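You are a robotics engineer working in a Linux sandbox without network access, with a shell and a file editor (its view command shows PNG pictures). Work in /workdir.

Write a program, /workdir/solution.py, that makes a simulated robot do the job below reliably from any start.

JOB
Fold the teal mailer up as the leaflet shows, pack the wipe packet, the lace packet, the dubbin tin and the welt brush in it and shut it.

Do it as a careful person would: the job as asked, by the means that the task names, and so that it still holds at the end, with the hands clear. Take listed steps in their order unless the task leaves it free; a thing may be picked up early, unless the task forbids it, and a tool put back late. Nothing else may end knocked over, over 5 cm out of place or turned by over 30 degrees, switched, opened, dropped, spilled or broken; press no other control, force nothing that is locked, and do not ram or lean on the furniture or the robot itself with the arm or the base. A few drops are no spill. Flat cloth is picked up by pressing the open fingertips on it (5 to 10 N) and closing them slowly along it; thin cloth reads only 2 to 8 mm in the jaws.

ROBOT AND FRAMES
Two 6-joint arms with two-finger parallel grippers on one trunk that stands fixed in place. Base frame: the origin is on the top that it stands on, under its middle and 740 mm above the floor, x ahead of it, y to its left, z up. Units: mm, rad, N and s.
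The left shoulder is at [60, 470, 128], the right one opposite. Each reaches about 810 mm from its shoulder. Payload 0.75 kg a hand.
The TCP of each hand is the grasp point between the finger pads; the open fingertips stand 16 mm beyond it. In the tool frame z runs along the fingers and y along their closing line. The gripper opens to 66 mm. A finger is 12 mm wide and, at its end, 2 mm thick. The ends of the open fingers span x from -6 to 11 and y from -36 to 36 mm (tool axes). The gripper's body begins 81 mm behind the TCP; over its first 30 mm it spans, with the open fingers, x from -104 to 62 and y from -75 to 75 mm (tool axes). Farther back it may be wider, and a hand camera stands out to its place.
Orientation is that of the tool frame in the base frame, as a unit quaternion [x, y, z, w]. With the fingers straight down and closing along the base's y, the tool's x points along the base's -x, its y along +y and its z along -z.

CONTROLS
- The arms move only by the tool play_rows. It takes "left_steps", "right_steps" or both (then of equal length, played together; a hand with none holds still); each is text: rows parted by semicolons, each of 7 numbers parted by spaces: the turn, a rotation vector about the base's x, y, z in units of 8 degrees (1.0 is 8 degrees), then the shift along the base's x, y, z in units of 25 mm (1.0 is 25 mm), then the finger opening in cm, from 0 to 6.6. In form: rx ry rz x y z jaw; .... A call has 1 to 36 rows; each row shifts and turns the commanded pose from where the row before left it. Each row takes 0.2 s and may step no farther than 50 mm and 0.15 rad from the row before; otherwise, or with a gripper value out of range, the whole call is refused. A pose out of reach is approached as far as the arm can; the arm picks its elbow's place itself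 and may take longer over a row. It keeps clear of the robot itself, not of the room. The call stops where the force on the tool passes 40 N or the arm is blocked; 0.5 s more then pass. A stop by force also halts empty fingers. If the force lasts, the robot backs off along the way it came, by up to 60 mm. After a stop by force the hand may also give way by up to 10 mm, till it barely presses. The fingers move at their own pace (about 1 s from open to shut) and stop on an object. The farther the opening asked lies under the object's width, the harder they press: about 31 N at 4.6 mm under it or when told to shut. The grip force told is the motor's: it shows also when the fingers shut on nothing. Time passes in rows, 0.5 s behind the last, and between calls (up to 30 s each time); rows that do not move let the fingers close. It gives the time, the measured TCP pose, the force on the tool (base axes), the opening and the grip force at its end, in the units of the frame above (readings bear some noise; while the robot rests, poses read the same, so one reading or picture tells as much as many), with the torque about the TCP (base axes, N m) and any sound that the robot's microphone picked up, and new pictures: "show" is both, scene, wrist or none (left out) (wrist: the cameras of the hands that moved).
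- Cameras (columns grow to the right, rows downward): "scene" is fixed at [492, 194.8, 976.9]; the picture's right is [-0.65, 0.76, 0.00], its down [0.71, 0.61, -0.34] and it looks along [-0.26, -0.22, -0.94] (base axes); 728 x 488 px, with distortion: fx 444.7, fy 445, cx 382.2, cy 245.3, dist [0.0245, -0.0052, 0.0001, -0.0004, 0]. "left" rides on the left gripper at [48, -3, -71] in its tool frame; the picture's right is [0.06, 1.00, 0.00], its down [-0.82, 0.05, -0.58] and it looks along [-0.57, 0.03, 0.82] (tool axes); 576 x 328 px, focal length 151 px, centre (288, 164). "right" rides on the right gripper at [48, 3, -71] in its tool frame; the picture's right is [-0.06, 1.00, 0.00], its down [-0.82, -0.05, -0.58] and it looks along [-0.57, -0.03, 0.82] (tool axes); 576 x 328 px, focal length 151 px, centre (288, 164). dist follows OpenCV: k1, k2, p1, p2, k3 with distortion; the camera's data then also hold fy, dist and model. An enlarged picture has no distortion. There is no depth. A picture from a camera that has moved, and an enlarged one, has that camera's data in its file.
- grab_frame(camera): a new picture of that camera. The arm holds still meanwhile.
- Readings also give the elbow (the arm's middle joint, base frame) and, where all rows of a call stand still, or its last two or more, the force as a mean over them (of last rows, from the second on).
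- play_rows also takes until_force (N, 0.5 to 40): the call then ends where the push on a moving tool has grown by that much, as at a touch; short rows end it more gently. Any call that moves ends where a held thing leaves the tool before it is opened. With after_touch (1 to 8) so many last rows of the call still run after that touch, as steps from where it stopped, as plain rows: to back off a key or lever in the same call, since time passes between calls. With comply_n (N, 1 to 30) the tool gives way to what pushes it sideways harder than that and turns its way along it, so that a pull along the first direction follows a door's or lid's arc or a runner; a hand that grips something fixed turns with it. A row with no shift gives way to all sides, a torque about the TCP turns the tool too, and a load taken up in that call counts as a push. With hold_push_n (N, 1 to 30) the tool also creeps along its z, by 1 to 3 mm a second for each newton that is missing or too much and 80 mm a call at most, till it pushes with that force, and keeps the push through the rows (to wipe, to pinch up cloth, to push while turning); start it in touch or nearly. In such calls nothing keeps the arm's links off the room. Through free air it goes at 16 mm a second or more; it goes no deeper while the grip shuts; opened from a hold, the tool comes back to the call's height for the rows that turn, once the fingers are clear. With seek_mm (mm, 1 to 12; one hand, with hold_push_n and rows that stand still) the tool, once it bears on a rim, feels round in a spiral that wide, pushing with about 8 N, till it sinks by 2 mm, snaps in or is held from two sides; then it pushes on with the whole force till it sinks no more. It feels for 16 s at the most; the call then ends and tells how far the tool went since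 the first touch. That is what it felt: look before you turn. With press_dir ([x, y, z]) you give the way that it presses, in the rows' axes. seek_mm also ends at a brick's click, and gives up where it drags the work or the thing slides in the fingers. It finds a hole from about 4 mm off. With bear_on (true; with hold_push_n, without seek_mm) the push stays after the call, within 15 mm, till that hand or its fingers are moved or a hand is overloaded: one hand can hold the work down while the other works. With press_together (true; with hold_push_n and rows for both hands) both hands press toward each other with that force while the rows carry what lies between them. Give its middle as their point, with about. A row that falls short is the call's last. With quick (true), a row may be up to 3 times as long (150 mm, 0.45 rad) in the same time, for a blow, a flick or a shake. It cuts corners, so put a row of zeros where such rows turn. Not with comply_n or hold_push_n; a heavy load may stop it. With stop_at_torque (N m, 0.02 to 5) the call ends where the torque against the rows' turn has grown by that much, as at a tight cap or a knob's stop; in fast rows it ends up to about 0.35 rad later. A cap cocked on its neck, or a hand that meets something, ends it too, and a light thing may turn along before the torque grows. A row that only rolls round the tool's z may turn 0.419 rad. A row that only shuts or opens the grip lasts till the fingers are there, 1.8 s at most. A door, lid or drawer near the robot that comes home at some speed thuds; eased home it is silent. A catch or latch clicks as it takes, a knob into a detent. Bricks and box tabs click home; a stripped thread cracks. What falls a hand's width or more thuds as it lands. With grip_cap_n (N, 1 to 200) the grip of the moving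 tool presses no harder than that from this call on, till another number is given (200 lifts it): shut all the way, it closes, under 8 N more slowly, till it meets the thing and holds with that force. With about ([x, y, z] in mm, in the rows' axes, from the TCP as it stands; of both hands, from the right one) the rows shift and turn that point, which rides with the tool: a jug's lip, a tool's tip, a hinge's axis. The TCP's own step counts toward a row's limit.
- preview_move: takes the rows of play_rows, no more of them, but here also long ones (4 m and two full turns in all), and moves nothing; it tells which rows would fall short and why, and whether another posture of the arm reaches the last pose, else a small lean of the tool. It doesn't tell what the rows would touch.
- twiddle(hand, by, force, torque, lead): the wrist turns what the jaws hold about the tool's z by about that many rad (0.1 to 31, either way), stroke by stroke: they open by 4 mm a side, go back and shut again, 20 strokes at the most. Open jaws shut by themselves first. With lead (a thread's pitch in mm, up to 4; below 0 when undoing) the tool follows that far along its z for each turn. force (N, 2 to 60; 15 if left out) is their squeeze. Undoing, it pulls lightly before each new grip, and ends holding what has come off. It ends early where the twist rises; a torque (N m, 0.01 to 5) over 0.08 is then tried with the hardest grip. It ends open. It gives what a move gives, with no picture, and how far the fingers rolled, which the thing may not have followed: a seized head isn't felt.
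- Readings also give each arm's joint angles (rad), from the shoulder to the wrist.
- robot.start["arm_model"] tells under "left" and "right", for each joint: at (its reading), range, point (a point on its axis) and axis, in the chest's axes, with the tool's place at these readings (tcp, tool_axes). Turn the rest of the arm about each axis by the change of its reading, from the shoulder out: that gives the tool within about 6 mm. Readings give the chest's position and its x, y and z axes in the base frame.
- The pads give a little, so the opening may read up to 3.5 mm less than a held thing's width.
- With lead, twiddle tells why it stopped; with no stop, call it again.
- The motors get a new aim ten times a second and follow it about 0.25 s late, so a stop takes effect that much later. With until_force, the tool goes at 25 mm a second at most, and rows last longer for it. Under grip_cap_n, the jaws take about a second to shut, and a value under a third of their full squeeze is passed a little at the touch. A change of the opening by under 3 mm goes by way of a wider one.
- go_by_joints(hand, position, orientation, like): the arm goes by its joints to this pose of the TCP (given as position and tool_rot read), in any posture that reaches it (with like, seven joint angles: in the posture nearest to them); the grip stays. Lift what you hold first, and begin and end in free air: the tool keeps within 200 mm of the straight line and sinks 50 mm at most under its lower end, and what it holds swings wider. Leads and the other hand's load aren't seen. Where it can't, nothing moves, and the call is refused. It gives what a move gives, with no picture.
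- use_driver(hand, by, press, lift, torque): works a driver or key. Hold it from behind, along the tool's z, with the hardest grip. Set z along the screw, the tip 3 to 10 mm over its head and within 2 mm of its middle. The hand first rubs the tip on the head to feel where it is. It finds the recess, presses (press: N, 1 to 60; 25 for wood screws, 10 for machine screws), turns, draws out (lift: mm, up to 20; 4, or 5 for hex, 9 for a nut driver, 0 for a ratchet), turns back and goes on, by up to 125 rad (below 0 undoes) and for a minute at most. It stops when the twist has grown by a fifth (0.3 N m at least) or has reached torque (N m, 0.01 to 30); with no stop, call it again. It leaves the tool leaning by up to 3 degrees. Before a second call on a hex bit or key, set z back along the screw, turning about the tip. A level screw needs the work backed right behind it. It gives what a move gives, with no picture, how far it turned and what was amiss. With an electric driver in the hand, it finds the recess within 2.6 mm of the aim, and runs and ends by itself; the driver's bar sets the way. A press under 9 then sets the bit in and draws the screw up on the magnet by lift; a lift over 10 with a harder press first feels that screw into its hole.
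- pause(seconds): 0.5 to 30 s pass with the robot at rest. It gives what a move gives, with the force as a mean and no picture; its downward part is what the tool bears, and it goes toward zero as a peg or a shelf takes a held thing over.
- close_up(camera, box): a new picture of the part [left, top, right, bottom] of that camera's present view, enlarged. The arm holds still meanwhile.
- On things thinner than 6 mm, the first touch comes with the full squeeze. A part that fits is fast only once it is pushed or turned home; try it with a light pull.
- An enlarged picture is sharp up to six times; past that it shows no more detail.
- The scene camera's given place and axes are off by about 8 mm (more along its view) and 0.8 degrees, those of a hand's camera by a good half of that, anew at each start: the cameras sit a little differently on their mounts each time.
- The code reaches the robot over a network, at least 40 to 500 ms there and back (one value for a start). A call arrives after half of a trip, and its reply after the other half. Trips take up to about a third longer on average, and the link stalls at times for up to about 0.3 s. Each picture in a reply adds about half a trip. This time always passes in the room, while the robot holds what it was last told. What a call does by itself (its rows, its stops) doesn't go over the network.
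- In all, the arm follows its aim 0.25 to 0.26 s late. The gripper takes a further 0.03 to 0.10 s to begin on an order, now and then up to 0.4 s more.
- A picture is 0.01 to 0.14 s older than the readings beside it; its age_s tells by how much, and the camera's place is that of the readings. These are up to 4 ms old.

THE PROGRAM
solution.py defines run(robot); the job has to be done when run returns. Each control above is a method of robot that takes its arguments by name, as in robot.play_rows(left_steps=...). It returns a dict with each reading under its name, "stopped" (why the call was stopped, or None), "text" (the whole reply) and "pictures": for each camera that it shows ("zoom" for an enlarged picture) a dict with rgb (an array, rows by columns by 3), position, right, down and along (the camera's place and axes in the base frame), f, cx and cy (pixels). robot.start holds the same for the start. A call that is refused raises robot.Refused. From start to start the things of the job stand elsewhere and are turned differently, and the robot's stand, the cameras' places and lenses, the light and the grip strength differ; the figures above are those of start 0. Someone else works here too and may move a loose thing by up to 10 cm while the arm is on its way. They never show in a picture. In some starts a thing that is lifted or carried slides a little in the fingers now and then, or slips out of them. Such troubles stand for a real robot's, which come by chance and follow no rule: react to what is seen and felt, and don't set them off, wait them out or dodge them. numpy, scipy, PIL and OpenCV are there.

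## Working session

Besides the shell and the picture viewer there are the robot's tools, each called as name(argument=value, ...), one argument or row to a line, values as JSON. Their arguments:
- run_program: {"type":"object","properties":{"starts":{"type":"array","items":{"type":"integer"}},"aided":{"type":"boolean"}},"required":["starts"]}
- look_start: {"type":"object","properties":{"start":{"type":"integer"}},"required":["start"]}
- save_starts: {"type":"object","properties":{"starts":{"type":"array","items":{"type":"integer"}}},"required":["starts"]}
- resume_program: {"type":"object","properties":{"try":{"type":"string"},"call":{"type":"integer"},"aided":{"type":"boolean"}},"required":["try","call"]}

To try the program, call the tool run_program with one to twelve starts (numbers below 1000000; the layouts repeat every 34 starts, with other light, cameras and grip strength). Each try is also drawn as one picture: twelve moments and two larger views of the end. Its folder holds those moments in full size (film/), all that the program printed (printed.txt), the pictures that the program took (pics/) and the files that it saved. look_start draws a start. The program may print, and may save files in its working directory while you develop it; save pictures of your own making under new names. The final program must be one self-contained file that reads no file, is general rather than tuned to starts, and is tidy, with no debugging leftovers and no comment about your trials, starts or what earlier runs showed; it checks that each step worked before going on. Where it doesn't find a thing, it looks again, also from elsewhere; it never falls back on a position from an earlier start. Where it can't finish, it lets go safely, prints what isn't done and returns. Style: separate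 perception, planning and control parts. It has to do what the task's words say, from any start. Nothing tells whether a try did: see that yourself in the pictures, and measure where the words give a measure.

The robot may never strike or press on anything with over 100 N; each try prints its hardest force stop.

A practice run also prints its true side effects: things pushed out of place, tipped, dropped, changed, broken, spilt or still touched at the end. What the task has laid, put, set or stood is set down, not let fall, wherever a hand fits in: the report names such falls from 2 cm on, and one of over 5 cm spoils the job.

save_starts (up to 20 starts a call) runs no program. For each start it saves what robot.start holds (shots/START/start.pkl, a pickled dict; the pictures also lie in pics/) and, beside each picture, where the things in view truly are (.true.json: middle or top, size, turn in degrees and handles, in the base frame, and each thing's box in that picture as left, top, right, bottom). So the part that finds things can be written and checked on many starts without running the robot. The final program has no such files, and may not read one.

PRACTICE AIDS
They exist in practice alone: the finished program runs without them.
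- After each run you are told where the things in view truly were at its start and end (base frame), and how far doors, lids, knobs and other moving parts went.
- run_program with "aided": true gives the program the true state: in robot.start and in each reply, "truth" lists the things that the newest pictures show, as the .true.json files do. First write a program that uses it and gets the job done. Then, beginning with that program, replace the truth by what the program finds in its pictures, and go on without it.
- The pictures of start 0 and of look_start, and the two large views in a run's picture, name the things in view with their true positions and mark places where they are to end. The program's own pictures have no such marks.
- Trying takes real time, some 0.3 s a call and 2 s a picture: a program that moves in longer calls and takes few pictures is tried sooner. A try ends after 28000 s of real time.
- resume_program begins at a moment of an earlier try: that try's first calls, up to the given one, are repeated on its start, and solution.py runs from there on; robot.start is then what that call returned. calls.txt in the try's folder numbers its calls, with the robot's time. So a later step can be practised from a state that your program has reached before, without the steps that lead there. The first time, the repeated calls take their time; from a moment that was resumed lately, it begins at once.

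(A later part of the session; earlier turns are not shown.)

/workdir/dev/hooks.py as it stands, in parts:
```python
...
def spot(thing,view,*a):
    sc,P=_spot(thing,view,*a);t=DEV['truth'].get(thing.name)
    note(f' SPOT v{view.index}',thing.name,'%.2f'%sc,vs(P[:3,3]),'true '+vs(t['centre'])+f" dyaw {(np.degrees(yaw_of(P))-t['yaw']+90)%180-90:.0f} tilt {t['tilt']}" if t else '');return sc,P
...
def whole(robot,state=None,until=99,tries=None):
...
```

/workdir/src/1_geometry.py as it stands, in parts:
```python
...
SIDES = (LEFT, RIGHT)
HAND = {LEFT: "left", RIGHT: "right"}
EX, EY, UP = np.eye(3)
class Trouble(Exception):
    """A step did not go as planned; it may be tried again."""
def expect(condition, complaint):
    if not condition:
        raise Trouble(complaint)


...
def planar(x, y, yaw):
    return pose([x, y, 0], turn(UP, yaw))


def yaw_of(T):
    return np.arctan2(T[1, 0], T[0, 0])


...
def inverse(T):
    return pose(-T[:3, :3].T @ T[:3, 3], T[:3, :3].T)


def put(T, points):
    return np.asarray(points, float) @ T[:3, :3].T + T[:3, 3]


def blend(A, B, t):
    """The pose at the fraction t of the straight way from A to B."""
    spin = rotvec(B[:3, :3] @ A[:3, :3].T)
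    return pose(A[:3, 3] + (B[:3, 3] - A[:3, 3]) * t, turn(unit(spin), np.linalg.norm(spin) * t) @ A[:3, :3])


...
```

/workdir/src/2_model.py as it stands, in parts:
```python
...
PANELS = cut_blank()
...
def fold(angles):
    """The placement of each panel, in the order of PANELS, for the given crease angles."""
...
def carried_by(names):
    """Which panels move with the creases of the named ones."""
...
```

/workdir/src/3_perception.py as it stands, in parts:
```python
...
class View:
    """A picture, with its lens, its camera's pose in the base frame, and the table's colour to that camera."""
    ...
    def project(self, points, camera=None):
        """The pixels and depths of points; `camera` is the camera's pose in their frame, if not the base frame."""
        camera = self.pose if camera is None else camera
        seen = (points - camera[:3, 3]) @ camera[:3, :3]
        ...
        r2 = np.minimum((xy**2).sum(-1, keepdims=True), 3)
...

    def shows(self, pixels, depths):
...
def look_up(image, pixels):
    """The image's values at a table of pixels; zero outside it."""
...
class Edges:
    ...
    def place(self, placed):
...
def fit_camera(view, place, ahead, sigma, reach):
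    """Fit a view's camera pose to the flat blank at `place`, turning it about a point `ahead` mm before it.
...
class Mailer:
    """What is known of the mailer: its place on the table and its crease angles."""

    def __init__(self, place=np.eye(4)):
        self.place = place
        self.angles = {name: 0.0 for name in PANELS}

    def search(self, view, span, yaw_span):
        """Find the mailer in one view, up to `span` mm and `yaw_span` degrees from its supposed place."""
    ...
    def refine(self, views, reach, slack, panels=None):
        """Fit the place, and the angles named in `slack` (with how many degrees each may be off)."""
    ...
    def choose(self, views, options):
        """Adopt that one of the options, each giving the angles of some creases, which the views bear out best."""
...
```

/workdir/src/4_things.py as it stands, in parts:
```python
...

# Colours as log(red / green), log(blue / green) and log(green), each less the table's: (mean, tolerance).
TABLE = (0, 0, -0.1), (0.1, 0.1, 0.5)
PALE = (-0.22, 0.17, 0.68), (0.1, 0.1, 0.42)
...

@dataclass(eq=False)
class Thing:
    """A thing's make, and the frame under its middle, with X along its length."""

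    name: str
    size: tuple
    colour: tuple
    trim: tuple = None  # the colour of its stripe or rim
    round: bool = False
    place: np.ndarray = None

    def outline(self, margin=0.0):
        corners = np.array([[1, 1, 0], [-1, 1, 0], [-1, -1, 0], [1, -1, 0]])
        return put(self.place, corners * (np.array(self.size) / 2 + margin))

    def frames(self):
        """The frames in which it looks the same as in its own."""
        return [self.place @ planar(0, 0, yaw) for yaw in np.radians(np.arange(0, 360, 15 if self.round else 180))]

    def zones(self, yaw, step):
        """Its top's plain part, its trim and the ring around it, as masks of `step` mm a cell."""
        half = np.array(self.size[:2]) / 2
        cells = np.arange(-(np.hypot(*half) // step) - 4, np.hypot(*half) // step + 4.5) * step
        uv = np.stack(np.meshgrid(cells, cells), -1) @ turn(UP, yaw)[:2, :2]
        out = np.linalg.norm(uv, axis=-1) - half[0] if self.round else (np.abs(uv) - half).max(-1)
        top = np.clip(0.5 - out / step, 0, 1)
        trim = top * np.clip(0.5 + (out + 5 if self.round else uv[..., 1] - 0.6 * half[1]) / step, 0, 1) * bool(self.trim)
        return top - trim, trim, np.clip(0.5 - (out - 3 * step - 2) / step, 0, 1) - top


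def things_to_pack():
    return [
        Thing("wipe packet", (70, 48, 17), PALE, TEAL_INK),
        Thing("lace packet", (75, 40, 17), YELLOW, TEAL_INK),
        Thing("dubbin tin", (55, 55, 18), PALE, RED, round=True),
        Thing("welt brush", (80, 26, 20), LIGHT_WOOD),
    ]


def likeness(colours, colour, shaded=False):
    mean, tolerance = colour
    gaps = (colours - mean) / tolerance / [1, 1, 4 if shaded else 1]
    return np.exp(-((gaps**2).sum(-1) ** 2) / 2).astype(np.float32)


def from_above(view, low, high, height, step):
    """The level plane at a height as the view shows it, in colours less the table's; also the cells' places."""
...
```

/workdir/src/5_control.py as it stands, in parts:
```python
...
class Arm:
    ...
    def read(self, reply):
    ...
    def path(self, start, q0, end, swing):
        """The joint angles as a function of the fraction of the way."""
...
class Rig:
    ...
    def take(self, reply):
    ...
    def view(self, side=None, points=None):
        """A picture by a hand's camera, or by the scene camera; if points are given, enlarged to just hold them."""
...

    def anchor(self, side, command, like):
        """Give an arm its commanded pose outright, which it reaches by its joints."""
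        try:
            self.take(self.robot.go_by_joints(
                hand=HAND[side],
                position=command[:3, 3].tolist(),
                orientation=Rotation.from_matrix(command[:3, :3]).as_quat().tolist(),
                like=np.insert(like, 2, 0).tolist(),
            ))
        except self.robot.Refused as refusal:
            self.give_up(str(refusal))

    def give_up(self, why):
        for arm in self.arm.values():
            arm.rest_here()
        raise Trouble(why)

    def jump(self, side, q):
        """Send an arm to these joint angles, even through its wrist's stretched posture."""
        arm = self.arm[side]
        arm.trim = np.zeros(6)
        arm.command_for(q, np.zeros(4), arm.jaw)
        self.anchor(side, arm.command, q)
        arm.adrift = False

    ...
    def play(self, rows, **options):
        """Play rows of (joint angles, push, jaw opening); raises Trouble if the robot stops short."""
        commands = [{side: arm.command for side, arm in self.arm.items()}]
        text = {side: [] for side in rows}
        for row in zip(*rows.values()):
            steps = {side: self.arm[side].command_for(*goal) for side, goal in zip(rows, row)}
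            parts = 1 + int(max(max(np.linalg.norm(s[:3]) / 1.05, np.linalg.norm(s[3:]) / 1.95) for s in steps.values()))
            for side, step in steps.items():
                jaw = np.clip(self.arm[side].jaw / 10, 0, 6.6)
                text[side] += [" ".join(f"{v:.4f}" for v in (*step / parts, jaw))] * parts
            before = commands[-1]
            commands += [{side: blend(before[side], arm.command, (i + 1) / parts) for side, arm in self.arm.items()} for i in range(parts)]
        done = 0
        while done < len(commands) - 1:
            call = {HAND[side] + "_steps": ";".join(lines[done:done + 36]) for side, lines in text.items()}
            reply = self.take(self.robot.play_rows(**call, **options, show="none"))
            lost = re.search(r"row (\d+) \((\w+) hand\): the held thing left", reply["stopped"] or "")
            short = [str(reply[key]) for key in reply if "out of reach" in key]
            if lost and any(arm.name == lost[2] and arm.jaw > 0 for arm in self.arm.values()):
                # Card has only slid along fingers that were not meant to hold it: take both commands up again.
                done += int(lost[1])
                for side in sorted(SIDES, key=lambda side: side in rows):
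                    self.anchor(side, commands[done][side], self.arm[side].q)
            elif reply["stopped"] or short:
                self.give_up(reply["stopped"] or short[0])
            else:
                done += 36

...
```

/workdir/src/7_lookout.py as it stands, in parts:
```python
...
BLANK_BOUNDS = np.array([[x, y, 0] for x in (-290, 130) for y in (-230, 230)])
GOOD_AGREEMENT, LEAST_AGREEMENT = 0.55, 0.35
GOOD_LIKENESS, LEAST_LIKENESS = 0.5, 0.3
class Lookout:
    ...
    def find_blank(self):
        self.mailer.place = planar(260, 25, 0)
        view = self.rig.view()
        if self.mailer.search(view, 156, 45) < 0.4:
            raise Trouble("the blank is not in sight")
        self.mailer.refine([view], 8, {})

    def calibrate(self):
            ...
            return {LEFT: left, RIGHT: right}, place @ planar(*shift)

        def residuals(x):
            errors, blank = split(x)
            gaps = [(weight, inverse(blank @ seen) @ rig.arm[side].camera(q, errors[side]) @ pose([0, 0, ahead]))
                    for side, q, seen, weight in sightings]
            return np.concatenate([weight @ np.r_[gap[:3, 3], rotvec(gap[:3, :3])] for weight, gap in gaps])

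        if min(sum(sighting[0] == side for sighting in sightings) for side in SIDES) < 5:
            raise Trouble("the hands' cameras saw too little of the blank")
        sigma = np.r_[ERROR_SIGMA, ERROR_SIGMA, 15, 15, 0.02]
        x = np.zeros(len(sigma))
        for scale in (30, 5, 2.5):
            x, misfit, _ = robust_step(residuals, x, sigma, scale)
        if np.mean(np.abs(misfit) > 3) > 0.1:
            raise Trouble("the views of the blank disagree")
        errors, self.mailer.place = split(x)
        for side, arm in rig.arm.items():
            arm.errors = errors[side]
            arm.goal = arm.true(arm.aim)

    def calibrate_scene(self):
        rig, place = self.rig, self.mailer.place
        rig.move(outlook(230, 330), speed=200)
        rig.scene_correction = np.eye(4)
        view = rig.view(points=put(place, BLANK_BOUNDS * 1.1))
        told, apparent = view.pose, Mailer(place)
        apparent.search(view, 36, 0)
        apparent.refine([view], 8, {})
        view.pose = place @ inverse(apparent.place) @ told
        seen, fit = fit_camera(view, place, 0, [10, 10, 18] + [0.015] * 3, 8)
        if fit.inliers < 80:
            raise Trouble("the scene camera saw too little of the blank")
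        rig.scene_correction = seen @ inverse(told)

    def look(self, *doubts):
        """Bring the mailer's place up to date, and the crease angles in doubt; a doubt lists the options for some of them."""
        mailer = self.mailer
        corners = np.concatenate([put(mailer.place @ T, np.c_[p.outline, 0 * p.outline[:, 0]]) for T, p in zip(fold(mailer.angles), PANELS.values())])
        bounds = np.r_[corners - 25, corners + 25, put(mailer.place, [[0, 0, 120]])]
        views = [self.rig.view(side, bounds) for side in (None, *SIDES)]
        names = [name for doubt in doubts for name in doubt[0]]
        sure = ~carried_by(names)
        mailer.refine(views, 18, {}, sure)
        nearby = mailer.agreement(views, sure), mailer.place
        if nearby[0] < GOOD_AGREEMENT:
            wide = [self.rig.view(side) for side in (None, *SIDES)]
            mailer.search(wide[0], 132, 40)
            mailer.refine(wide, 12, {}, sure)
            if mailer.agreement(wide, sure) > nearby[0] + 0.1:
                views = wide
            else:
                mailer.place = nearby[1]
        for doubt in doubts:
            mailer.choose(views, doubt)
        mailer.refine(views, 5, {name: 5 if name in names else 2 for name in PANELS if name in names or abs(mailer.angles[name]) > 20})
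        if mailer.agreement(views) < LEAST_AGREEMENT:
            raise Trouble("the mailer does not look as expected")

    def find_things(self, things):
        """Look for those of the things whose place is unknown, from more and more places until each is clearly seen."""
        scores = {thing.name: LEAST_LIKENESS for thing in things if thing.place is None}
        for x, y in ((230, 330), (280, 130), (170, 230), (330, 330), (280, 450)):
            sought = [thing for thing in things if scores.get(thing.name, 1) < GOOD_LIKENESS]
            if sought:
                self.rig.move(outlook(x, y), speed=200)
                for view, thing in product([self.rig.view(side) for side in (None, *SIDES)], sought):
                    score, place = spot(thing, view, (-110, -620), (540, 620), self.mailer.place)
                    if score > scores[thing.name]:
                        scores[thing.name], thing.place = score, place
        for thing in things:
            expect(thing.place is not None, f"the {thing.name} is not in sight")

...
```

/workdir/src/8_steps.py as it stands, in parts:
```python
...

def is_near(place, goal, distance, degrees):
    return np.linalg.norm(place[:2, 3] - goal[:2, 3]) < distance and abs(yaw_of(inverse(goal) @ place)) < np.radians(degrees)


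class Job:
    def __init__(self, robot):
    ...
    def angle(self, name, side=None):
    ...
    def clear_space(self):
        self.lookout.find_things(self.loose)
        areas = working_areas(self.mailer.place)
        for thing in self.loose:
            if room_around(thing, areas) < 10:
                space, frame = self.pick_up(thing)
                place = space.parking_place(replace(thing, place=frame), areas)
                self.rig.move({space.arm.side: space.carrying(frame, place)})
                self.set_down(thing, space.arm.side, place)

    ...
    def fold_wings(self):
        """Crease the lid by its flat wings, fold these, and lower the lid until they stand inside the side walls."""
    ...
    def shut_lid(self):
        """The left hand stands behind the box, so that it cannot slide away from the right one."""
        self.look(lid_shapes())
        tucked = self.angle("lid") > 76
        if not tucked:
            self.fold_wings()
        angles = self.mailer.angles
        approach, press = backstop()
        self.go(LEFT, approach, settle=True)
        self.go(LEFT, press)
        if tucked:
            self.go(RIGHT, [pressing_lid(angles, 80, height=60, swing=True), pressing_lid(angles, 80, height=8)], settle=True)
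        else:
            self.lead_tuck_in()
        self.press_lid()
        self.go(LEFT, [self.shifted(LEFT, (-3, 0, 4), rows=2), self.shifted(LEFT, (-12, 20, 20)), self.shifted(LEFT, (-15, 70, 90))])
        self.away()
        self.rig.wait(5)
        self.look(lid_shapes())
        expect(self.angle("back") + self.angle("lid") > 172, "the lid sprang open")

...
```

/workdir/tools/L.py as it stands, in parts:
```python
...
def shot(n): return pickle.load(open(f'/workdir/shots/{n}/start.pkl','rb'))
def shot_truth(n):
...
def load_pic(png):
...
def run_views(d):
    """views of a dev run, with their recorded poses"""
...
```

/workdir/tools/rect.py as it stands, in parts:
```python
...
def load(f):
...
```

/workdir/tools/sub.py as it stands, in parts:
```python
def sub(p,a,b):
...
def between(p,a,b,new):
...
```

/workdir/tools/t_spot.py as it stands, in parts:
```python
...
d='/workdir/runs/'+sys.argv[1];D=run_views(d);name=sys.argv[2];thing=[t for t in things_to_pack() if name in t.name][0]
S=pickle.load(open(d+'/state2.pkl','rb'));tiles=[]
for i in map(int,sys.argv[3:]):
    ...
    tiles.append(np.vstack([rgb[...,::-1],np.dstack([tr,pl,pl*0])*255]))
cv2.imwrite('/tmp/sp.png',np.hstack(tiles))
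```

```bash
cd /workdir && ls tools; ls shots | wc -l; cat shots/17/pics/000_scene.true.json | head -c 900
```

```text
L.py
a.py
a2.py
b.py
c.py
dry.py
e1.py
ed1.py
fric.py
lay.py
mast.py
mont.py
rect.py
sag.py
sl
stiff.py
stiff2.py
stiff3.py
sub.py
t1.py
t2.py
t3.py
t4.py
t5.py
t6.py
t7.py
t8.py
t9.py
t_look.py
t_spot.py
t_wing.py
94
{"time_s": 0.0, "things": [{"name": "teal mailer", "centre": [236.0, 59.0, 2.0], "size": [196.0, 118.0, 3.0], "yaw": 102.0, "tilt": 0, "foot_top_z": [0.0, 3.0], "box": [299, 194, 382, 250]}, {"name": "wipe packet", "centre": [43.0, 274.0, 9.0], "size": [70.0, 48.0, 17.0], "yaw": 119.0, "tilt": 0, "foot_top_z": [0.0, 17.0], "box": [405, 135, 438, 164]}, {"name": "teal mailer inside", "top": [233.0, 58.0, 3.0], "size": [152.0, 91.0], "yaw": 102.0}, {"name": "lace packet", "centre": [353.0, 397.0, 9.0], "size": [75.0, 40.0, 17.0], "yaw": -63.0, "tilt": 0, "foot_top_z": [0.0, 17.0], "box": [453, 256, 478, 268]}, {"name": "dubbin tin", "centre": [162.0, -173.0, 9.0], "size": [55.0, 55.0, 18.0], "yaw": -124.0, "tilt": 0, "foot_top_z": [0.0, 18.0], "box": [242, 185, 262, 198]}, {"name": "welt brush", "centre": [122.0, -273.0, 10.0], "size": [80.0, 26.0, 20.0], "yaw": -153.0, "tilt": 0, "foot_to
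```

```bash
cd /workdir/tools && cat > mkset.py <<'E'
# collects (view, truth) pairs for tests of the finder of things
from L import *
out=[]
for n in sorted(int(os.path.basename(p)) for p in glob.glob('/workdir/shots/*')):
    s=shot(n);T=shot_truth(n);m=T['teal mailer'];place=planar(*m['centre'][:2],np.radians(m['yaw']-90))
    v=View(s['pictures']['scene']);told=v.pose
    ap=Mailer(planar(260,25,0));sc=ap.search(v,156,45);ap.refine([v],8,{})
    v.pose=place@inverse(ap.place)@told
    seen,fit=fit_camera(v,place,0,[10,10,18]+[0.015]*3,8);v.pose=seen
    print(n,'%.2f'%sc,fit.inliers,np.round(ap.place[:2,3]-place[:2,3]),np.round(v.table,2).tolist(),flush=True)
    out.append(dict(tag=f's{n}',file=f'/workdir/shots/{n}/pics/000_scene.png',pose=seen,table=v.table,truth=T,box=place))
pickle.dump(out,open('/tmp/set_shots.pkl','wb'))
E
python3 mkset.py | awk '{printf "%s | ", $0; if (NR%2==0) print ""}'
```

```text
0 0.65 212 [7. 3.] [0.25, -0.20999999344348907, 4.619999885559082] | 1 0.64 246 [ -6. -15.] [0.27000001072883606, -0.27000001072883606, 4.539999961853027] | 
2 0.89 319 [-1. -2.] [0.3100000023841858, -0.27000001072883606, 4.610000133514404] | 3 0.87 283 [  6. -18.] [0.2800000011920929, -0.3100000023841858, 4.659999847412109] | 
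4 0.69 255 [-9.  6.] [0.23999999463558197, -0.23999999463558197, 4.71999979019165] | 5 0.69 260 [10. -5.] [0.25999999046325684, -0.25, 4.639999866485596] | 
6 0.67 287 [ 4. -5.] [0.1899999976158142, -0.20000000298023224, 4.760000228881836] | 7 0.85 314 [-3. -1.] [0.27000001072883606, -0.25999999046325684, 4.679999828338623] | 
8 0.83 297 [3. 5.] [0.25999999046325684, -0.25, 4.710000038146973] | 9 0.75 252 [-12. -20.] [0.25, -0.2199999988079071, 4.730000019073486] | 
10 0.70 261 [ 3. -7.] [0.25999999046325684, -0.27000001072883606, 4.659999847412109] | 11 0.71 238 [ 3. -4.] [0.25, -0.23000000417232513, 4.800000190734863] | 
12 0.75 279 [ 5. -7.] [0.23999999463558197, -0.23999999463558197, 4.710000038146973] | 13 0.72 221 [-7. -6.] [0.25, -0.23000000417232513, 4.630000114440918] | 
14 0.87 366 [-8.  2.] [0.23999999463558197, -0.23999999463558197, 4.760000228881836] | 15 0.85 299 [ 25. -17.] [0.27000001072883606, -0.3100000023841858, 4.570000171661377] | 
16 0.90 359 [-20.   2.] [0.25999999046325684, -0.27000001072883606, 4.820000171661377] | 17 0.72 275 [ 3. -9.] [0.3100000023841858, -0.30000001192092896, 4.829999923706055] | 
18 0.75 273 [ 10. -13.] [0.23000000417232513, -0.2199999988079071, 4.650000095367432] | 19 0.83 324 [ -2. -15.] [0.23000000417232513, -0.25, 4.690000057220459] | 
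20 0.77 317 [-13.  -3.] [0.25999999046325684, -0.23999999463558197, 4.730000019073486] | 21 0.90 321 [ 17. -16.] [0.28999999165534973, -0.27000001072883606, 4.610000133514404] | 
22 0.80 271 [-3. 25.] [0.23999999463558197, -0.25999999046325684, 4.900000095367432] | 23 0.87 330 [-11.  -8.] [0.25, -0.2800000011920929, 4.730000019073486] | 
24 0.74 253 [17. -4.] [0.30000001192092896, -0.2800000011920929, 4.650000095367432] | 25 0.76 272 [-5.  7.] [0.3100000023841858, -0.28999999165534973, 4.78000020980835] | 
26 0.78 300 [  7. -10.] [0.25999999046325684, -0.2199999988079071, 4.46999979019165] | 27 0.81 250 [ -7. -15.] [0.25999999046325684, -0.28999999165534973, 4.670000076293945] | 
28 0.73 261 [18. -3.] [0.3100000023841858, -0.28999999165534973, 4.510000228881836] | 29 0.86 300 [4. 7.] [0.2800000011920929, -0.28999999165534973, 4.670000076293945] | 
30 0.87 327 [-4. 18.] [0.28999999165534973, -0.3199999928474426, 4.820000171661377] | 31 0.79 247 [-17. -11.] [0.23999999463558197, -0.25, 4.590000152587891] | 
32 0.68 258 [-17.   5.] [0.28999999165534973, -0.28999999165534973, 4.659999847412109] | 33 0.86 326 [-14.  -4.] [0.3100000023841858, -0.30000001192092896, 4.699999809265137] | 
100 0.61 257 [-7. -3.] [0.3400000035762787, -0.3199999928474426, 4.820000171661377] | 101 0.88 345 [6. 9.] [0.28999999165534973, -0.28999999165534973, 4.71999979019165] | 
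102 0.68 226 [ -9. -21.] [0.25, -0.28999999165534973, 4.639999866485596] | 103 0.70 288 [18.  6.] [0.25, -0.27000001072883606, 4.739999771118164] | 
104 0.89 339 [-29. -12.] [0.23999999463558197, -0.25, 4.769999980926514] | 105 0.76 290 [-13.  -9.] [0.28999999165534973, -0.30000001192092896, 4.710000038146973] | 
106 0.73 256 [10. 12.] [0.25, -0.25999999046325684, 4.78000020980835] | 107 0.66 327 [11.  9.] [0.2800000011920929, -0.27000001072883606, 4.539999961853027] | 
108 0.58 234 [10. -6.] [0.2800000011920929, -0.2800000011920929, 4.590000152587891] | 109 0.73 257 [17. -2.] [0.27000001072883606, -0.3100000023841858, 4.730000019073486] | 
110 0.82 295 [ 4. -8.] [0.25999999046325684, -0.25, 4.699999809265137] | 111 0.69 263 [12. 10.] [0.27000001072883606, -0.28999999165534973, 4.699999809265137] | 
112 0.76 243 [ 3. -9.] [0.2800000011920929, -0.2800000011920929, 4.630000114440918] | 113 0.78 248 [-2. 16.] [0.23000000417232513, -0.27000001072883606, 4.840000152587891] | 
114 0.78 312 [2. 1.] [0.20000000298023224, -0.23000000417232513, 4.769999980926514] | 115 0.85 357 [-4. -1.] [0.25, -0.25, 4.559999942779541] | 
116 0.84 336 [-0. 10.] [0.2199999988079071, -0.1899999976158142, 4.71999979019165] | 117 0.86 360 [-8.  6.] [0.30000001192092896, -0.3199999928474426, 4.75] | 
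118 0.71 224 [ -1. -13.] [0.23999999463558197, -0.25, 4.860000133514404] | 119 0.72 261 [-10.   0.] [0.27000001072883606, -0.2800000011920929, 4.840000152587891] | 
120 0.73 269 [-5. -7.] [0.27000001072883606, -0.20999999344348907, 4.760000228881836] | 121 0.75 262 [ 2. -3.] [0.27000001072883606, -0.25, 4.679999828338623] | 
122 0.77 302 [-10.  -3.] [0.23999999463558197, -0.25999999046325684, 4.769999980926514] | 123 0.76 293 [-11.   6.] [0.2800000011920929, -0.30000001192092896, 4.739999771118164] | 
124 0.79 279 [ -7. -15.] [0.25, -0.25, 4.78000020980835] | 125 0.75 276 [-26.  -3.] [0.25999999046325684, -0.2199999988079071, 4.559999942779541] | 
126 0.66 267 [-17.  -2.] [0.30000001192092896, -0.2800000011920929, 4.75] | 127 0.71 240 [-4.  5.] [0.27000001072883606, -0.2800000011920929, 4.679999828338623] | 
128 0.69 246 [ 14. -15.] [0.25, -0.23999999463558197, 4.650000095367432] | 129 0.85 294 [11. -4.] [0.27000001072883606, -0.27000001072883606, 4.659999847412109] | 
130 0.74 267 [7. 2.] [0.27000001072883606, -0.23999999463558197, 4.829999923706055] | 131 0.63 200 [3. 3.] [0.25999999046325684, -0.2800000011920929, 4.679999828338623] | 
132 0.63 220 [10. -7.] [0.25999999046325684, -0.23999999463558197, 4.670000076293945] | 133 0.71 228 [13.  6.] [0.25, -0.25, 4.590000152587891] | 
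134 0.89 352 [-23.  12.] [0.23000000417232513, -0.25, 4.690000057220459] | 135 0.79 286 [12. -8.] [0.2199999988079071, -0.2199999988079071, 4.610000133514404] | 
136 0.77 214 [ 9. -1.] [0.27000001072883606, -0.27000001072883606, 4.679999828338623] | 137 0.67 237 [ -7. -17.] [0.25999999046325684, -0.2800000011920929, 4.650000095367432] | 
138 0.89 352 [  4. -11.] [0.25999999046325684, -0.2800000011920929, 4.619999885559082] | 139 0.75 312 [-24.  -7.] [0.3100000023841858, -0.3199999928474426, 4.630000114440918] | 
140 0.74 287 [ 3. -1.] [0.2800000011920929, -0.25999999046325684, 4.630000114440918] | 141 0.86 284 [-6. -1.] [0.27000001072883606, -0.2800000011920929, 4.71999979019165] | 
142 0.68 228 [-4. 26.] [0.23999999463558197, -0.20999999344348907, 4.579999923706055] | 143 0.89 317 [-6. -9.] [0.25999999046325684, -0.25999999046325684, 4.610000133514404] | 
144 0.78 293 [-5. -6.] [0.23000000417232513, -0.23999999463558197, 4.659999847412109] | 145 0.85 321 [-3. -6.] [0.25999999046325684, -0.23000000417232513, 4.599999904632568] | 
146 0.75 231 [ 6. -6.] [0.23000000417232513, -0.20000000298023224, 4.789999961853027] | 147 0.78 217 [  0. -12.] [0.27000001072883606, -0.27000001072883606, 4.650000095367432] | 
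148 0.70 264 [  6. -17.] [0.28999999165534973, -0.27000001072883606, 4.659999847412109] | 149 0.82 251 [-7.  3.] [0.27000001072883606, -0.28999999165534973, 4.679999828338623] | 
150 0.86 354 [ 2. -1.] [0.27000001072883606, -0.23999999463558197, 4.699999809265137] | 151 0.75 281 [12. -4.] [0.23000000417232513, -0.25, 4.789999961853027] | 
152 0.89 358 [ -8. -12.] [0.30000001192092896, -0.2800000011920929, 4.599999904632568] | 153 0.81 254 [-11.  -2.] [0.28999999165534973, -0.25, 4.679999828338623] | 
154 0.67 267 [-11.   5.] [0.23000000417232513, -0.2199999988079071, 4.679999828338623] | 155 0.81 272 [-4. -9.] [0.25, -0.30000001192092896, 4.840000152587891] | 
156 0.77 288 [  5. -16.] [0.23999999463558197, -0.23000000417232513, 4.699999809265137] | 157 0.66 261 [25. 28.] [0.25, -0.2800000011920929, 4.849999904632568] | 
158 0.73 262 [ 1. 14.] [0.25, -0.23999999463558197, 4.590000152587891] | 159 0.80 300 [  4. -14.] [0.2800000011920929, -0.28999999165534973, 4.679999828338623] | 
```

```bash
cd /workdir/tools && cat > mkset2.py <<'E'
from L import *
out=[]
for d in sorted(glob.glob('/workdir/runs/0[7-9]*')):
    try: D=run_views(d);S=pickle.load(open(d+'/state2.pkl','rb'))
    except Exception as e: continue
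    for i,r in enumerate(D['views']):
        if r['by'] not in ('find_things','sight','<listcomp>') : continue
        l=S['lens'][HAND.get(r['side'],'scene')]
        if 'table' not in l: continue
        m=r['truth']['teal mailer']
        out.append(dict(tag=f'{os.path.basename(d)[1:].replace("start","")}v{i}',file=r['file'],pose=r['pose'],table=l['table'],by=r['by'],side=r['side'],truth={n:t for n,t in r['truth'].items() if n in r['fresh']},box=planar(*m['centre'][:2],np.radians(m['yaw']-90))))
pickle.dump(out,open('/tmp/set_runs.pkl','wb'));print(len(out),{b:sum(o['by']==b for o in out) for b in ('find_things','sight','<listcomp>')})
E
python3 mkset2.py
cat > t_col.py <<'E'
from L import *
import matplotlib;matplotlib.use('Agg');import matplotlib.pyplot as plt
A=pickle.load(open('/tmp/set_shots.pkl','rb'))+[o for o in pickle.load(open('/tmp/set_runs.pkl','rb')) if o['by']!='<listcomp>']
R={t.name:[] for t in things_to_pack()}
for o in A:
    v=None
    for th in things_to_pack():
        t=o['truth'].get(th.name)
        if not t or t['tilt'] or t['centre'][2]>11: continue
        if v is None: v=View(load_pic(o['file']),table=o['table']);v.pose=o['pose']
        c=np.array(t['centre']);col,cells=from_above(v,c[:2]-90,c[:2]+90.1,th.size[2],1.5)
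        uv=put(inverse(planar(*c[:2],np.radians(t['yaw']))),cells)[...,:2]
        m=(np.linalg.norm(uv,axis=-1)<16) if th.round else (np.abs(uv)<np.array(th.size[:2])/2*[0.8,0.45]).all(-1)
        x=col[m]
        if (x[:,0]>8).any() or np.percentile(x[:,2],15)<-0.35: continue
        br=x[x[:,2]>np.percentile(x[:,2],40)]
        R[th.name].append((*np.median(br,0),o['tag']))
pickle.dump(R,open('/tmp/cols.pkl','wb'))
f,ax=plt.subplots(1,2,figsize=(15,7))
for (n,r),c,th in zip(R.items(),'bgrk',things_to_pack()):
    x=np.array([q[:3] for q in r]);print(n,len(x))
    for a,(i,j) in zip(ax,((0,1),(2,1))):
        a.plot(x[:,i],x[:,j],c+'.',ms=4);m,t=th.colour;u=np.linspace(0,6.3,50);a.plot(m[i]+t[i]*np.cos(u),m[j]+t[j]*np.sin(u),c)
for a in ax:a.grid()
plt.tight_layout();plt.savefig('/tmp/c.png',dpi=80)
E
python3 t_col.py
```

```text
260 {'find_things': 114, 'sight': 146, '<listcomp>': 0}Traceback (most recent call last):
  File "/workdir/tools/t_col.py", line 2, in <module>
    import matplotlib;matplotlib.use('Agg');import matplotlib.pyplot as plt
    ^^^^^^^^^^^^^^^^^
ModuleNotFoundError: No module named 'matplotlib'
```

View /tmp/c.png

```text
The path /tmp/c.png does not exist. Please provide a valid path.
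```

```bash
cd /workdir/tools && python3 - <<'E'
s=open('t_col.py').read()
s=s.replace("import matplotlib;matplotlib.use('Agg');import matplotlib.pyplot as plt\n","")
s=s[:s.index("f,ax=plt")]
open('t_col.py','w').write(s)
open('t_colplot.py','w').write('''from L import *
R=pickle.load(open('/tmp/cols.pkl','rb'));ims=[]
for (i,j),(x0,x1) in (((0,1),(-0.5,0.2)),((2,1),(0,1.2))):
    im=np.full((700,700,3),255,np.uint8);P=lambda x,y:(int((x-x0)/(x1-x0)*700),int((0.4-y)/1.7*700))
    for x in np.arange(x0,x1,0.1): cv2.line(im,P(x,-2),P(x,1),(220,)*3);cv2.putText(im,'%.1f'%x,P(x,-1.28),0,0.4,(0,0,0))
    for y in np.arange(-1.2,0.4,0.1): cv2.line(im,P(x0,y),P(x1,y),(220,)*3);cv2.putText(im,'%.1f'%y,P(x0,y),0,0.4,(0,0,0))
    for (n,r),c,th in zip(R.items(),((255,0,0),(0,160,0),(0,0,255),(0,0,0)),things_to_pack()):
        for q in r: cv2.circle(im,P(q[i],q[j]),2,c,-1)
        m,t=th.colour;u=np.linspace(0,6.3,50);cv2.polylines(im,[np.int32([P(m[i]+t[i]*np.cos(a),m[j]+t[j]*np.sin(a)) for a in u])],0,c)
    ims.append(im)
cv2.imwrite('/tmp/c.png',np.hstack(ims));print({n:len(r) for n,r in R.items()})
''')
E
python3 t_col.py && python3 t_colplot.py
```

```text
{'wipe packet': 133, 'lace packet': 165, 'dubbin tin': 149, 'welt brush': 149}
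```

View /tmp/c.png

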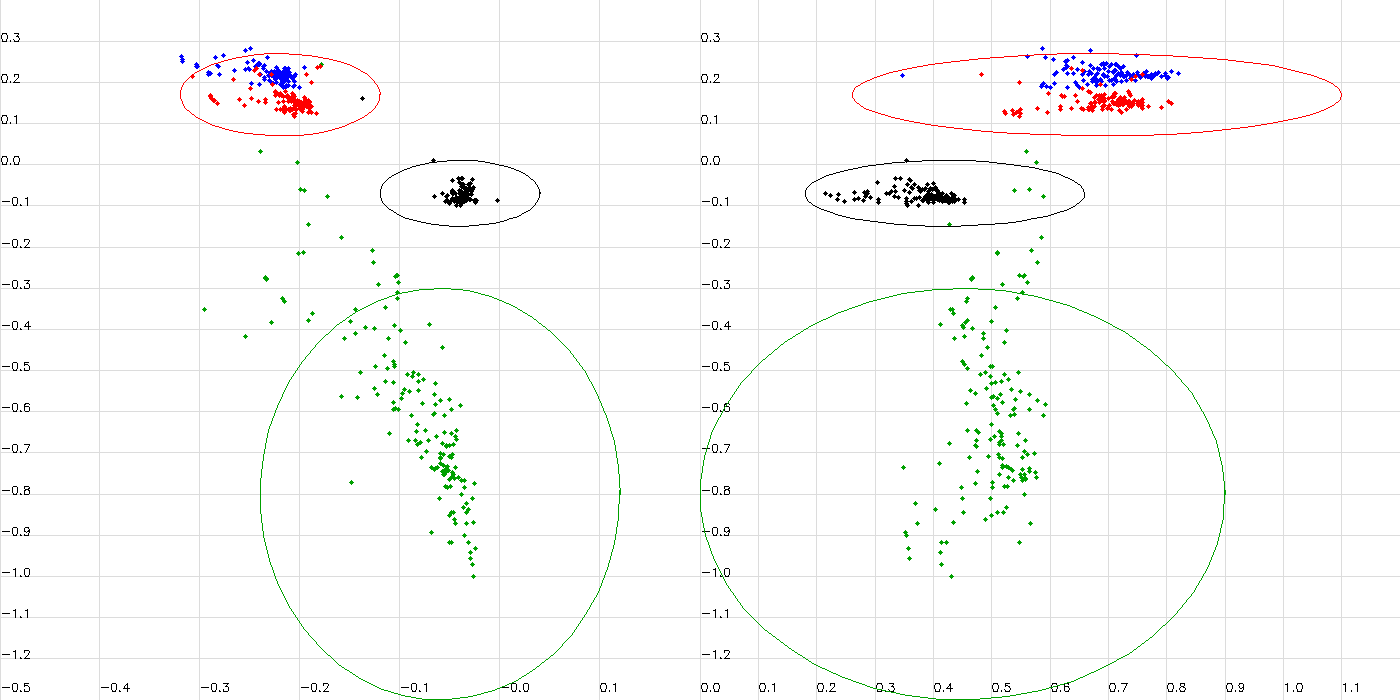

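```bash
cd /workdir/tools && cat > t_find.py <<'E'
from L import *
from multiprocessing import Pool
cv2.setNumThreads(1)
A=pickle.load(open('/tmp/set_shots.pkl','rb'))+pickle.load(open('/tmp/set_runs.pkl','rb'))
def one(o):
    v=View(load_pic(o['file']),table=o['table']);v.pose=o['pose'];out=[]
    for th in things_to_pack():
        t=o['truth'].get(th.name)
        if t and (t['tilt'] or t['centre'][2]>11): continue
        if o.get('by')=='sight':
            if not t: continue
            c=np.array(t['centre']);p,dp=v.project(c)
            if not(v.shows(p,dp) and np.linalg.norm(p/v.size-0.5)<0.25): continue
            sc,P=spot(th,v,c[:2]-110,c[:2]+110,o['box'])
        else: sc,P=spot(th,v,(-110,-620),(540,620),o['box'])
        e=np.linalg.norm(P[:2,3]-t['centre'][:2]) if t else 999
        out.append((o['tag'],o.get('by','shot'),th.name,float(sc),e,P[:2,3],0 if th.round or not t else (np.degrees(yaw_of(P))-t['yaw']+90)%180-90))
    return out
if __name__=='__main__':
    R=sum(Pool(2).map(one,A),[]);pickle.dump(R,open('/tmp/find_%s.pkl'%sys.argv[1],'wb'))
    for by in ('shot','find_things','sight'):
        for th in things_to_pack():
            r=[x for x in R if x[1]==by and x[2]==th.name];hit=[x for x in r if x[4]<20];sc=np.array([x[3] for x in hit]);good=[x for x in hit if x[3]>0.3]
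            print(by,th.name,len(r),'hit',len(hit),'>.3',(sc>.3).sum(),'>.5',(sc>.5).sum(),'p10 %.2f'%np.percentile(sc,10),'err med %.1f p90 %.1f'%tuple(np.percentile([x[4] for x in good],[50,90])),'yaw p95 %.0f'%np.percentile([abs(x[6]) for x in good],95),
                  'false',[(x[0],round(x[3],2),int(x[4])) for x in sorted(r,key=lambda x:-x[3]) if x[4]>=20][:3])
E
time python3 t_find.py old
```

```text
shot wipe packet 94 hit 83 >.3 75 >.5 65 p10 0.32 err med 2.2 p90 4.2 yaw p95 2 false [('s5', 0.37, 576), ('s124', 0.37, 708), ('s131', 0.35, 577)]
shot lace packet 94 hit 91 >.3 73 >.5 44 p10 0.17 err med 2.0 p90 3.4 yaw p95 2 false [('s144', 0.02, 529), ('s154', 0.01, 41), ('s141', 0.0, 895)]
shot dubbin tin 94 hit 72 >.3 56 >.5 11 p10 0.13 err med 3.8 p90 5.2 yaw p95 0 false [('s8', 0.07, 850), ('s158', 0.06, 673), ('s0', 0.06, 685)]
shot welt brush 94 hit 83 >.3 81 >.5 78 p10 0.65 err med 2.3 p90 4.6 yaw p95 1 false [('s131', 0.45, 23), ('s107', 0.45, 34), ('s108', 0.43, 21)]
find_things wipe packet 105 hit 41 >.3 36 >.5 29 p10 0.29 err med 4.2 p90 5.3 yaw p95 1 false [('71_5v18', 0.38, 575), ('71_9v19', 0.32, 21), ('71_7v18', 0.22, 297)]
find_things lace packet 108 hit 66 >.3 34 >.5 22 p10 0.06 err med 3.4 p90 8.3 yaw p95 1 false [('71_17v38', 0.1, 34), ('71_17v23', 0.08, 34), ('71_9v19', 0.07, 22)]
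find_things dubbin tin 114 hit 76 >.3 67 >.5 23 p10 0.29 err med 3.1 p90 7.9 yaw p95 0 false [('71_6v25', 0.08, 518), ('71_9v19', 0.07, 647), ('71_10v19', 0.07, 675)]
find_things welt brush 114 hit 54 >.3 51 >.5 46 p10 0.45 err med 2.3 p90 9.5 yaw p95 2 false [('71_17v35', 0.37, 21), ('71_3v29', 0.14, 37), ('71_9v23', 0.09, 54)]
sight wipe packet 27 hit 27 >.3 27 >.5 27 p10 0.58 err med 3.3 p90 4.6 yaw p95 1 false []
sight lace packet 31 hit 30 >.3 27 >.5 27 p10 0.50 err med 4.0 p90 7.1 yaw p95 1 false [('71_14v135', 0.0, 79)]
sight dubbin tin 21 hit 21 >.3 21 >.5 21 p10 0.63 err med 4.0 p90 7.0 yaw p95 0 false []
sight welt brush 27 hit 27 >.3 27 >.5 27 p10 0.56 err med 4.2 p90 7.3 yaw p95 1 false []
real	5m41.804s
user	10m34.167s
sys	0m12.697s
```

```bash
cd /workdir/tools && cat > ed2.py <<'E'
from sub import *
between(T,"# Colours as log","\n\n@dataclass(eq=False)",'''# Colours as log(red / green), log(blue / green) and log(green), each less the table's: [(mean, tolerance), ...].
TABLE = [((0, 0, -0.1), (0.1, 0.1, 0.5))]
WHITE = [((-0.245, 0.205, 0.68), (0.11, 0.11, 0.42))]
CREAM = [((-0.22, 0.16, 0.68), (0.11, 0.11, 0.42))]
YELLOW = [((-0.07, -0.72, 0.46), (0.13, 0.42, 0.38)), ((-0.2, -0.3, 0.48), (0.13, 0.3, 0.36))]  # plain, and in a lamp's glare
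RED = [((0.8, 0.08, -0.8), (0.55, 0.25, 0.8))]
LIGHT_WOOD = [((-0.04, -0.07, 0.4), (0.08, 0.08, 0.24))]
TEAL_INK = [((-0.85, 0.24, 0.1), (0.45, 0.2, 0.8)), ((-0.5, 0.24, 0.35), (0.18, 0.15, 0.4))]
''')
sub(T,"    colour: tuple\n    trim: tuple = None","    colour: list\n    trim: list = None")
sub(T,"(70, 48, 17), PALE","(70, 48, 17), WHITE")
sub(T,"(55, 55, 18), PALE","(55, 55, 18), CREAM")
sub(T,'''    mean, tolerance = colour
    gaps = (colours - mean) / tolerance / [1, 1, 4 if shaded else 1]
    return np.exp(-((gaps**2).sum(-1) ** 2) / 2).astype(np.float32)
''','''    gaps = np.array([(colours - mean) / tolerance for mean, tolerance in colour]) / [1, 1, 4 if shaded else 1]
    return np.exp(-((gaps**2).sum(-1).min(0) ** 2) / 2).astype(np.float32)
''')
E
cat sub.py; python3 ed2.py && sed -n 1,20p ../src/4_things.py && (python3 t_find.py new > /tmp/find_new.txt 2>&1 &)
```

```text
def sub(p,a,b):
    s=open(p).read();assert s.count(a)==1,(a,s.count(a));open(p,'w').write(s.replace(a,b))
def between(p,a,b,new):
    s=open(p).read();assert s.count(a)==1,(a,s.count(a));i=s.index(a);j=s.index(b,i);open(p,'w').write(s[:i]+new+s[j:])
G,M,V,T,C,P,K,S=['/workdir/src/'+n+'.py' for n in '1_geometry 2_model 3_perception 4_things 5_control 6_planning 7_lookout 8_steps'.split()]
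H='/workdir/dev/hooks.py'
# ======================================================================================
# Perception: the things to be packed
# ======================================================================================

# Colours as log(red / green), log(blue / green) and log(green), each less the table's: [(mean, tolerance), ...].
TABLE = [((0, 0, -0.1), (0.1, 0.1, 0.5))]
WHITE = [((-0.245, 0.205, 0.68), (0.11, 0.11, 0.42))]
CREAM = [((-0.22, 0.16, 0.68), (0.11, 0.11, 0.42))]
YELLOW = [((-0.07, -0.72, 0.46), (0.13, 0.42, 0.38)), ((-0.2, -0.3, 0.48), (0.13, 0.3, 0.36))]  # plain, and in a lamp's glare
RED = [((0.8, 0.08, -0.8), (0.55, 0.25, 0.8))]
LIGHT_WOOD = [((-0.04, -0.07, 0.4), (0.08, 0.08, 0.24))]
TEAL_INK = [((-0.85, 0.24, 0.1), (0.45, 0.2, 0.8)), ((-0.5, 0.24, 0.35), (0.18, 0.15, 0.4))]


@dataclass(eq=False)
class Thing:
    """A thing's make, and the frame under its middle, with X along its length."""

    name: str
    size: tuple
```

```bash
cd /workdir/tools && cat > ed3.py <<'E'
from sub import *
sub(S,'''def is_near(place, goal, distance, degrees):
    return np.linalg.norm(place[:2, 3] - goal[:2, 3]) < distance and abs(yaw_of(inverse(goal) @ place)) < np.radians(degrees)


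''','')
sub(G,'''def blend(A, B, t):''','''def is_near(place, goal, distance, degrees):
    return np.linalg.norm(place[:2, 3] - goal[:2, 3]) < distance and abs(yaw_of(inverse(goal) @ place)) < np.radians(degrees)


def blend(A, B, t):''')
sub(V,'''    def __init__(self, place=np.eye(4)):
        self.place = place
        self.angles = {name: 0.0 for name in PANELS}
''','''    def __init__(self, place=np.eye(4), angles=None):
        self.place = place
        self.angles = angles or dict.fromkeys(PANELS, 0.0)

    def bounds(self):
        """Points that span the room in which it is seen."""
        corners = np.concatenate([put(T, np.insert(panel.outline, 2, 0, 1)) for T, panel in zip(fold(self.angles), PANELS.values())])
        corners = put(self.place, corners)
        return np.r_[corners - 25, corners + 25, put(self.place, [120 * UP])]
''')
between(K,"    def look(self, *doubts):","    def find_things(",'''    def examine(self, mailer, doubts):
        """Fit a mailer's place and crease angles to enlarged pictures; returns how well these then bear it out."""
        views = [self.rig.view(side, mailer.bounds()) for side in (None, *SIDES)]
        names = [name for doubt in doubts for name in doubt[0]]
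        mailer.refine(views, 18, {}, ~carried_by(names))
        for doubt in doubts:
            mailer.choose(views, doubt)
        yielding = [name for name, angle in mailer.angles.items() if abs(angle) > 20 and not name.startswith(("top", "inner"))]
        mailer.refine(views, 5, dict.fromkeys(yielding, 2) | dict.fromkeys(names, 5))
        return mailer.agreement(views)

    def look(self, *doubts):
        """Bring the mailer's place up to date, and the crease angles in doubt; a doubt lists the options for some of them."""
        mailer = self.mailer
        strayed = Mailer(mailer.place, mailer.angles)
        agreement = self.examine(mailer, doubts)
        if agreement < GOOD_AGREEMENT:
            strayed.search(self.rig.view(), 132, 40)
            if not is_near(strayed.place, mailer.place, 8, 3):
                there = self.examine(strayed, doubts)
                if there > agreement + 0.1:
                    agreement, mailer.place, mailer.angles = there, strayed.place, strayed.angles
        expect(agreement > LEAST_AGREEMENT, "the mailer does not look as expected")

''')
sub(K,"0.55, 0.35","0.55, 0.28")
sub(K,'''        if self.mailer.search(view, 156, 45) < 0.4:
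            raise Trouble("the blank is not in sight")
''','''        expect(self.mailer.search(view, 156, 45) > 0.4, "the blank is not in sight")
''')
sub(K,'''        if min(sum(sighting[0] == side for sighting in sightings) for side in SIDES) < 5:
            raise Trouble("the hands' cameras saw too little of the blank")
''','''        fewest = min(sum(sighting[0] == side for sighting in sightings) for side in SIDES)
        expect(fewest >= 5, "the hands' cameras saw too little of the blank")
''')
sub(K,'''        if np.mean(np.abs(misfit) > 3) > 0.1:
            raise Trouble("the views of the blank disagree")
''','''        expect(np.mean(np.abs(misfit) > 3) <= 0.1, "the views of the blank disagree")
''')
sub(K,'''        if fit.inliers < 80:
            raise Trouble("the scene camera saw too little of the blank")
''','''        expect(fit.inliers >= 80, "the scene camera saw too little of the blank")
''')
between(C,"    def anchor(self","    def give_up(",'''    def anchor(self, side, command, like):
        """Give an arm its commanded pose outright, which it reaches by its joints; tells whether it got there."""
        position, orientation = command[:3, 3].tolist(), Rotation.from_matrix(command[:3, :3]).as_quat().tolist()
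        try:
            reply = self.robot.go_by_joints(hand=HAND[side], position=position, orientation=orientation, like=np.insert(like, 2, 0).tolist())
        except self.robot.Refused as refusal:
            self.give_up(str(refusal))
        return not self.take(reply)["stopped"]

    def take_up(self, commands, moving):
        """Restore the commanded poses of both arms, which any stop wipes out; a hand that holds the work goes first."""
        for _ in range(4):
            if all(self.anchor(side, commands[side], self.arm[side].q) for side in sorted(SIDES, key=lambda side: side in moving)):
                return
        self.give_up("the arms keep being stopped")

''')
sub(C,'''        self.anchor(side, arm.command, q)
        arm.adrift = False''','''        if not self.anchor(side, arm.command, q):
            self.give_up(f"the {arm.name} arm was stopped on its way")
        arm.adrift = False''')
sub(C,'''                # Card has only slid along fingers that were not meant to hold it: take both commands up again.
                done += int(lost[1])
                for side in sorted(SIDES, key=lambda side: side in rows):
                    self.anchor(side, commands[done][side], self.arm[side].q)
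''','''                done += int(lost[1])  # card has only slid along fingers that were not meant to hold it
                self.take_up(commands[done], rows)
''')
sub(S,'''        tucked = self.angle("lid") > 76
        if not tucked:
            self.fold_wings()
''','''        tucked = self.angle("lid") > 76
        if self.angle("lid") < 35:
            self.fold_wings()
''')
E
python3 ed3.py && cat > ../dev/e.py <<'E'
@dev
def run(robot): whole(robot,tries=4)
E
cd .. && ./mk && python3 --version && sleep 200; cat /tmp/find_new.txt
```

```text
Python 3.13.15
```

```bash
sleep 120; cat /tmp/find_new.txt; pgrep -f t_find | wc -l
```

```text
shot wipe packet 94 hit 84 >.3 78 >.5 71 p10 0.39 err med 2.0 p90 3.8 yaw p95 2 false [('s124', 0.47, 709), ('s131', 0.45, 578), ('s5', 0.42, 578)]
shot lace packet 94 hit 92 >.3 82 >.5 63 p10 0.26 err med 1.7 p90 3.3 yaw p95 2 false [('s154', 0.01, 35), ('s141', 0.01, 746)]
shot dubbin tin 94 hit 73 >.3 56 >.5 15 p10 0.12 err med 3.7 p90 5.2 yaw p95 0 false [('s8', 0.07, 850), ('s158', 0.06, 673), ('s0', 0.06, 685)]
shot welt brush 94 hit 83 >.3 81 >.5 78 p10 0.66 err med 2.3 p90 4.6 yaw p95 1 false [('s131', 0.46, 23), ('s107', 0.46, 34), ('s108', 0.44, 21)]
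find_things wipe packet 105 hit 43 >.3 39 >.5 38 p10 0.39 err med 4.1 p90 5.5 yaw p95 1 false [('71_5v18', 0.43, 581), ('71_9v19', 0.33, 23), ('71_3v23', 0.29, 27)]
find_things lace packet 108 hit 68 >.3 56 >.5 47 p10 0.19 err med 3.3 p90 5.7 yaw p95 1 false [('71_3v22', 0.21, 20), ('71_17v23', 0.11, 31), ('71_17v38', 0.11, 29)]
find_things dubbin tin 114 hit 76 >.3 68 >.5 28 p10 0.29 err med 3.0 p90 7.9 yaw p95 0 false [('71_6v25', 0.08, 518), ('71_9v19', 0.07, 647), ('71_10v19', 0.07, 675)]
find_things welt brush 114 hit 54 >.3 52 >.5 48 p10 0.46 err med 2.5 p90 9.4 yaw p95 2 false [('71_17v35', 0.37, 21), ('71_3v29', 0.15, 41), ('71_9v23', 0.09, 54)]
sight wipe packet 27 hit 27 >.3 27 >.5 27 p10 0.61 err med 3.3 p90 5.0 yaw p95 1 false []
sight lace packet 31 hit 30 >.3 28 >.5 26 p10 0.48 err med 4.1 p90 6.8 yaw p95 1 false [('71_14v135', 0.01, 88)]
sight dubbin tin 21 hit 21 >.3 21 >.5 21 p10 0.67 err med 4.0 p90 7.0 yaw p95 0 false []
sight welt brush 27 hit 27 >.3 27 >.5 27 p10 0.62 err med 4.2 p90 7.1 yaw p95 1 false []
0
```

```bash
cd /workdir/tools && cat > t_show.py <<'E'
from L import *
A={o['tag']:o for o in pickle.load(open('/tmp/set_shots.pkl','rb'))+pickle.load(open('/tmp/set_runs.pkl','rb'))}
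R=pickle.load(open('/tmp/find_%s.pkl'%sys.argv[1],'rb'))
false=[(x,x[5]) for x in sorted(R,key=lambda x:-x[3]) if x[4]>60][:8]
low=[(x,np.array(A[x[0]]['truth'][x[2]]['centre'])) for x in sorted(R,key=lambda x:x[3]) if x[1]=='sight'][:8]
low2=[(x,np.array(A[x[0]]['truth'][x[2]]['centre'])) for x in sorted(R,key=lambda x:x[3]) if x[1]=='shot' and x[4]<20 and 'tin' in x[2]][8:40:4]
low3=[(x,np.array(A[x[0]]['truth'][x[2]]['centre'])) for x in sorted(R,key=lambda x:x[3]) if x[1]=='shot' and x[4]<20 and 'lace' in x[2]][0:16:2]
rows=[]
for group in (false,low,low2,low3):
    tiles=[]
    for x,c in group:
        o=A[x[0]];v=View(load_pic(o['file']),table=o['table']);v.pose=o['pose']
        col,cells=from_above(v,c[:2]-90,c[:2]+90,17,1.0);im=np.uint8(look_up(v.image,v.project(cells)[0])[:180,:180,::-1]).copy()
        cv2.putText(im,f'{x[0]} {x[2][:4]} {x[3]:.2f}',(2,12),0,0.42,(0,0,255));cv2.putText(im,f'{c[0]:.0f} {c[1]:.0f}',(2,174),0,0.42,(0,0,255));tiles.append(im)
    rows.append(np.hstack(tiles))
cv2.imwrite('/tmp/sp.png',np.vstack(rows))
E
python3 t_show.py new
```

```text
(no output)
```

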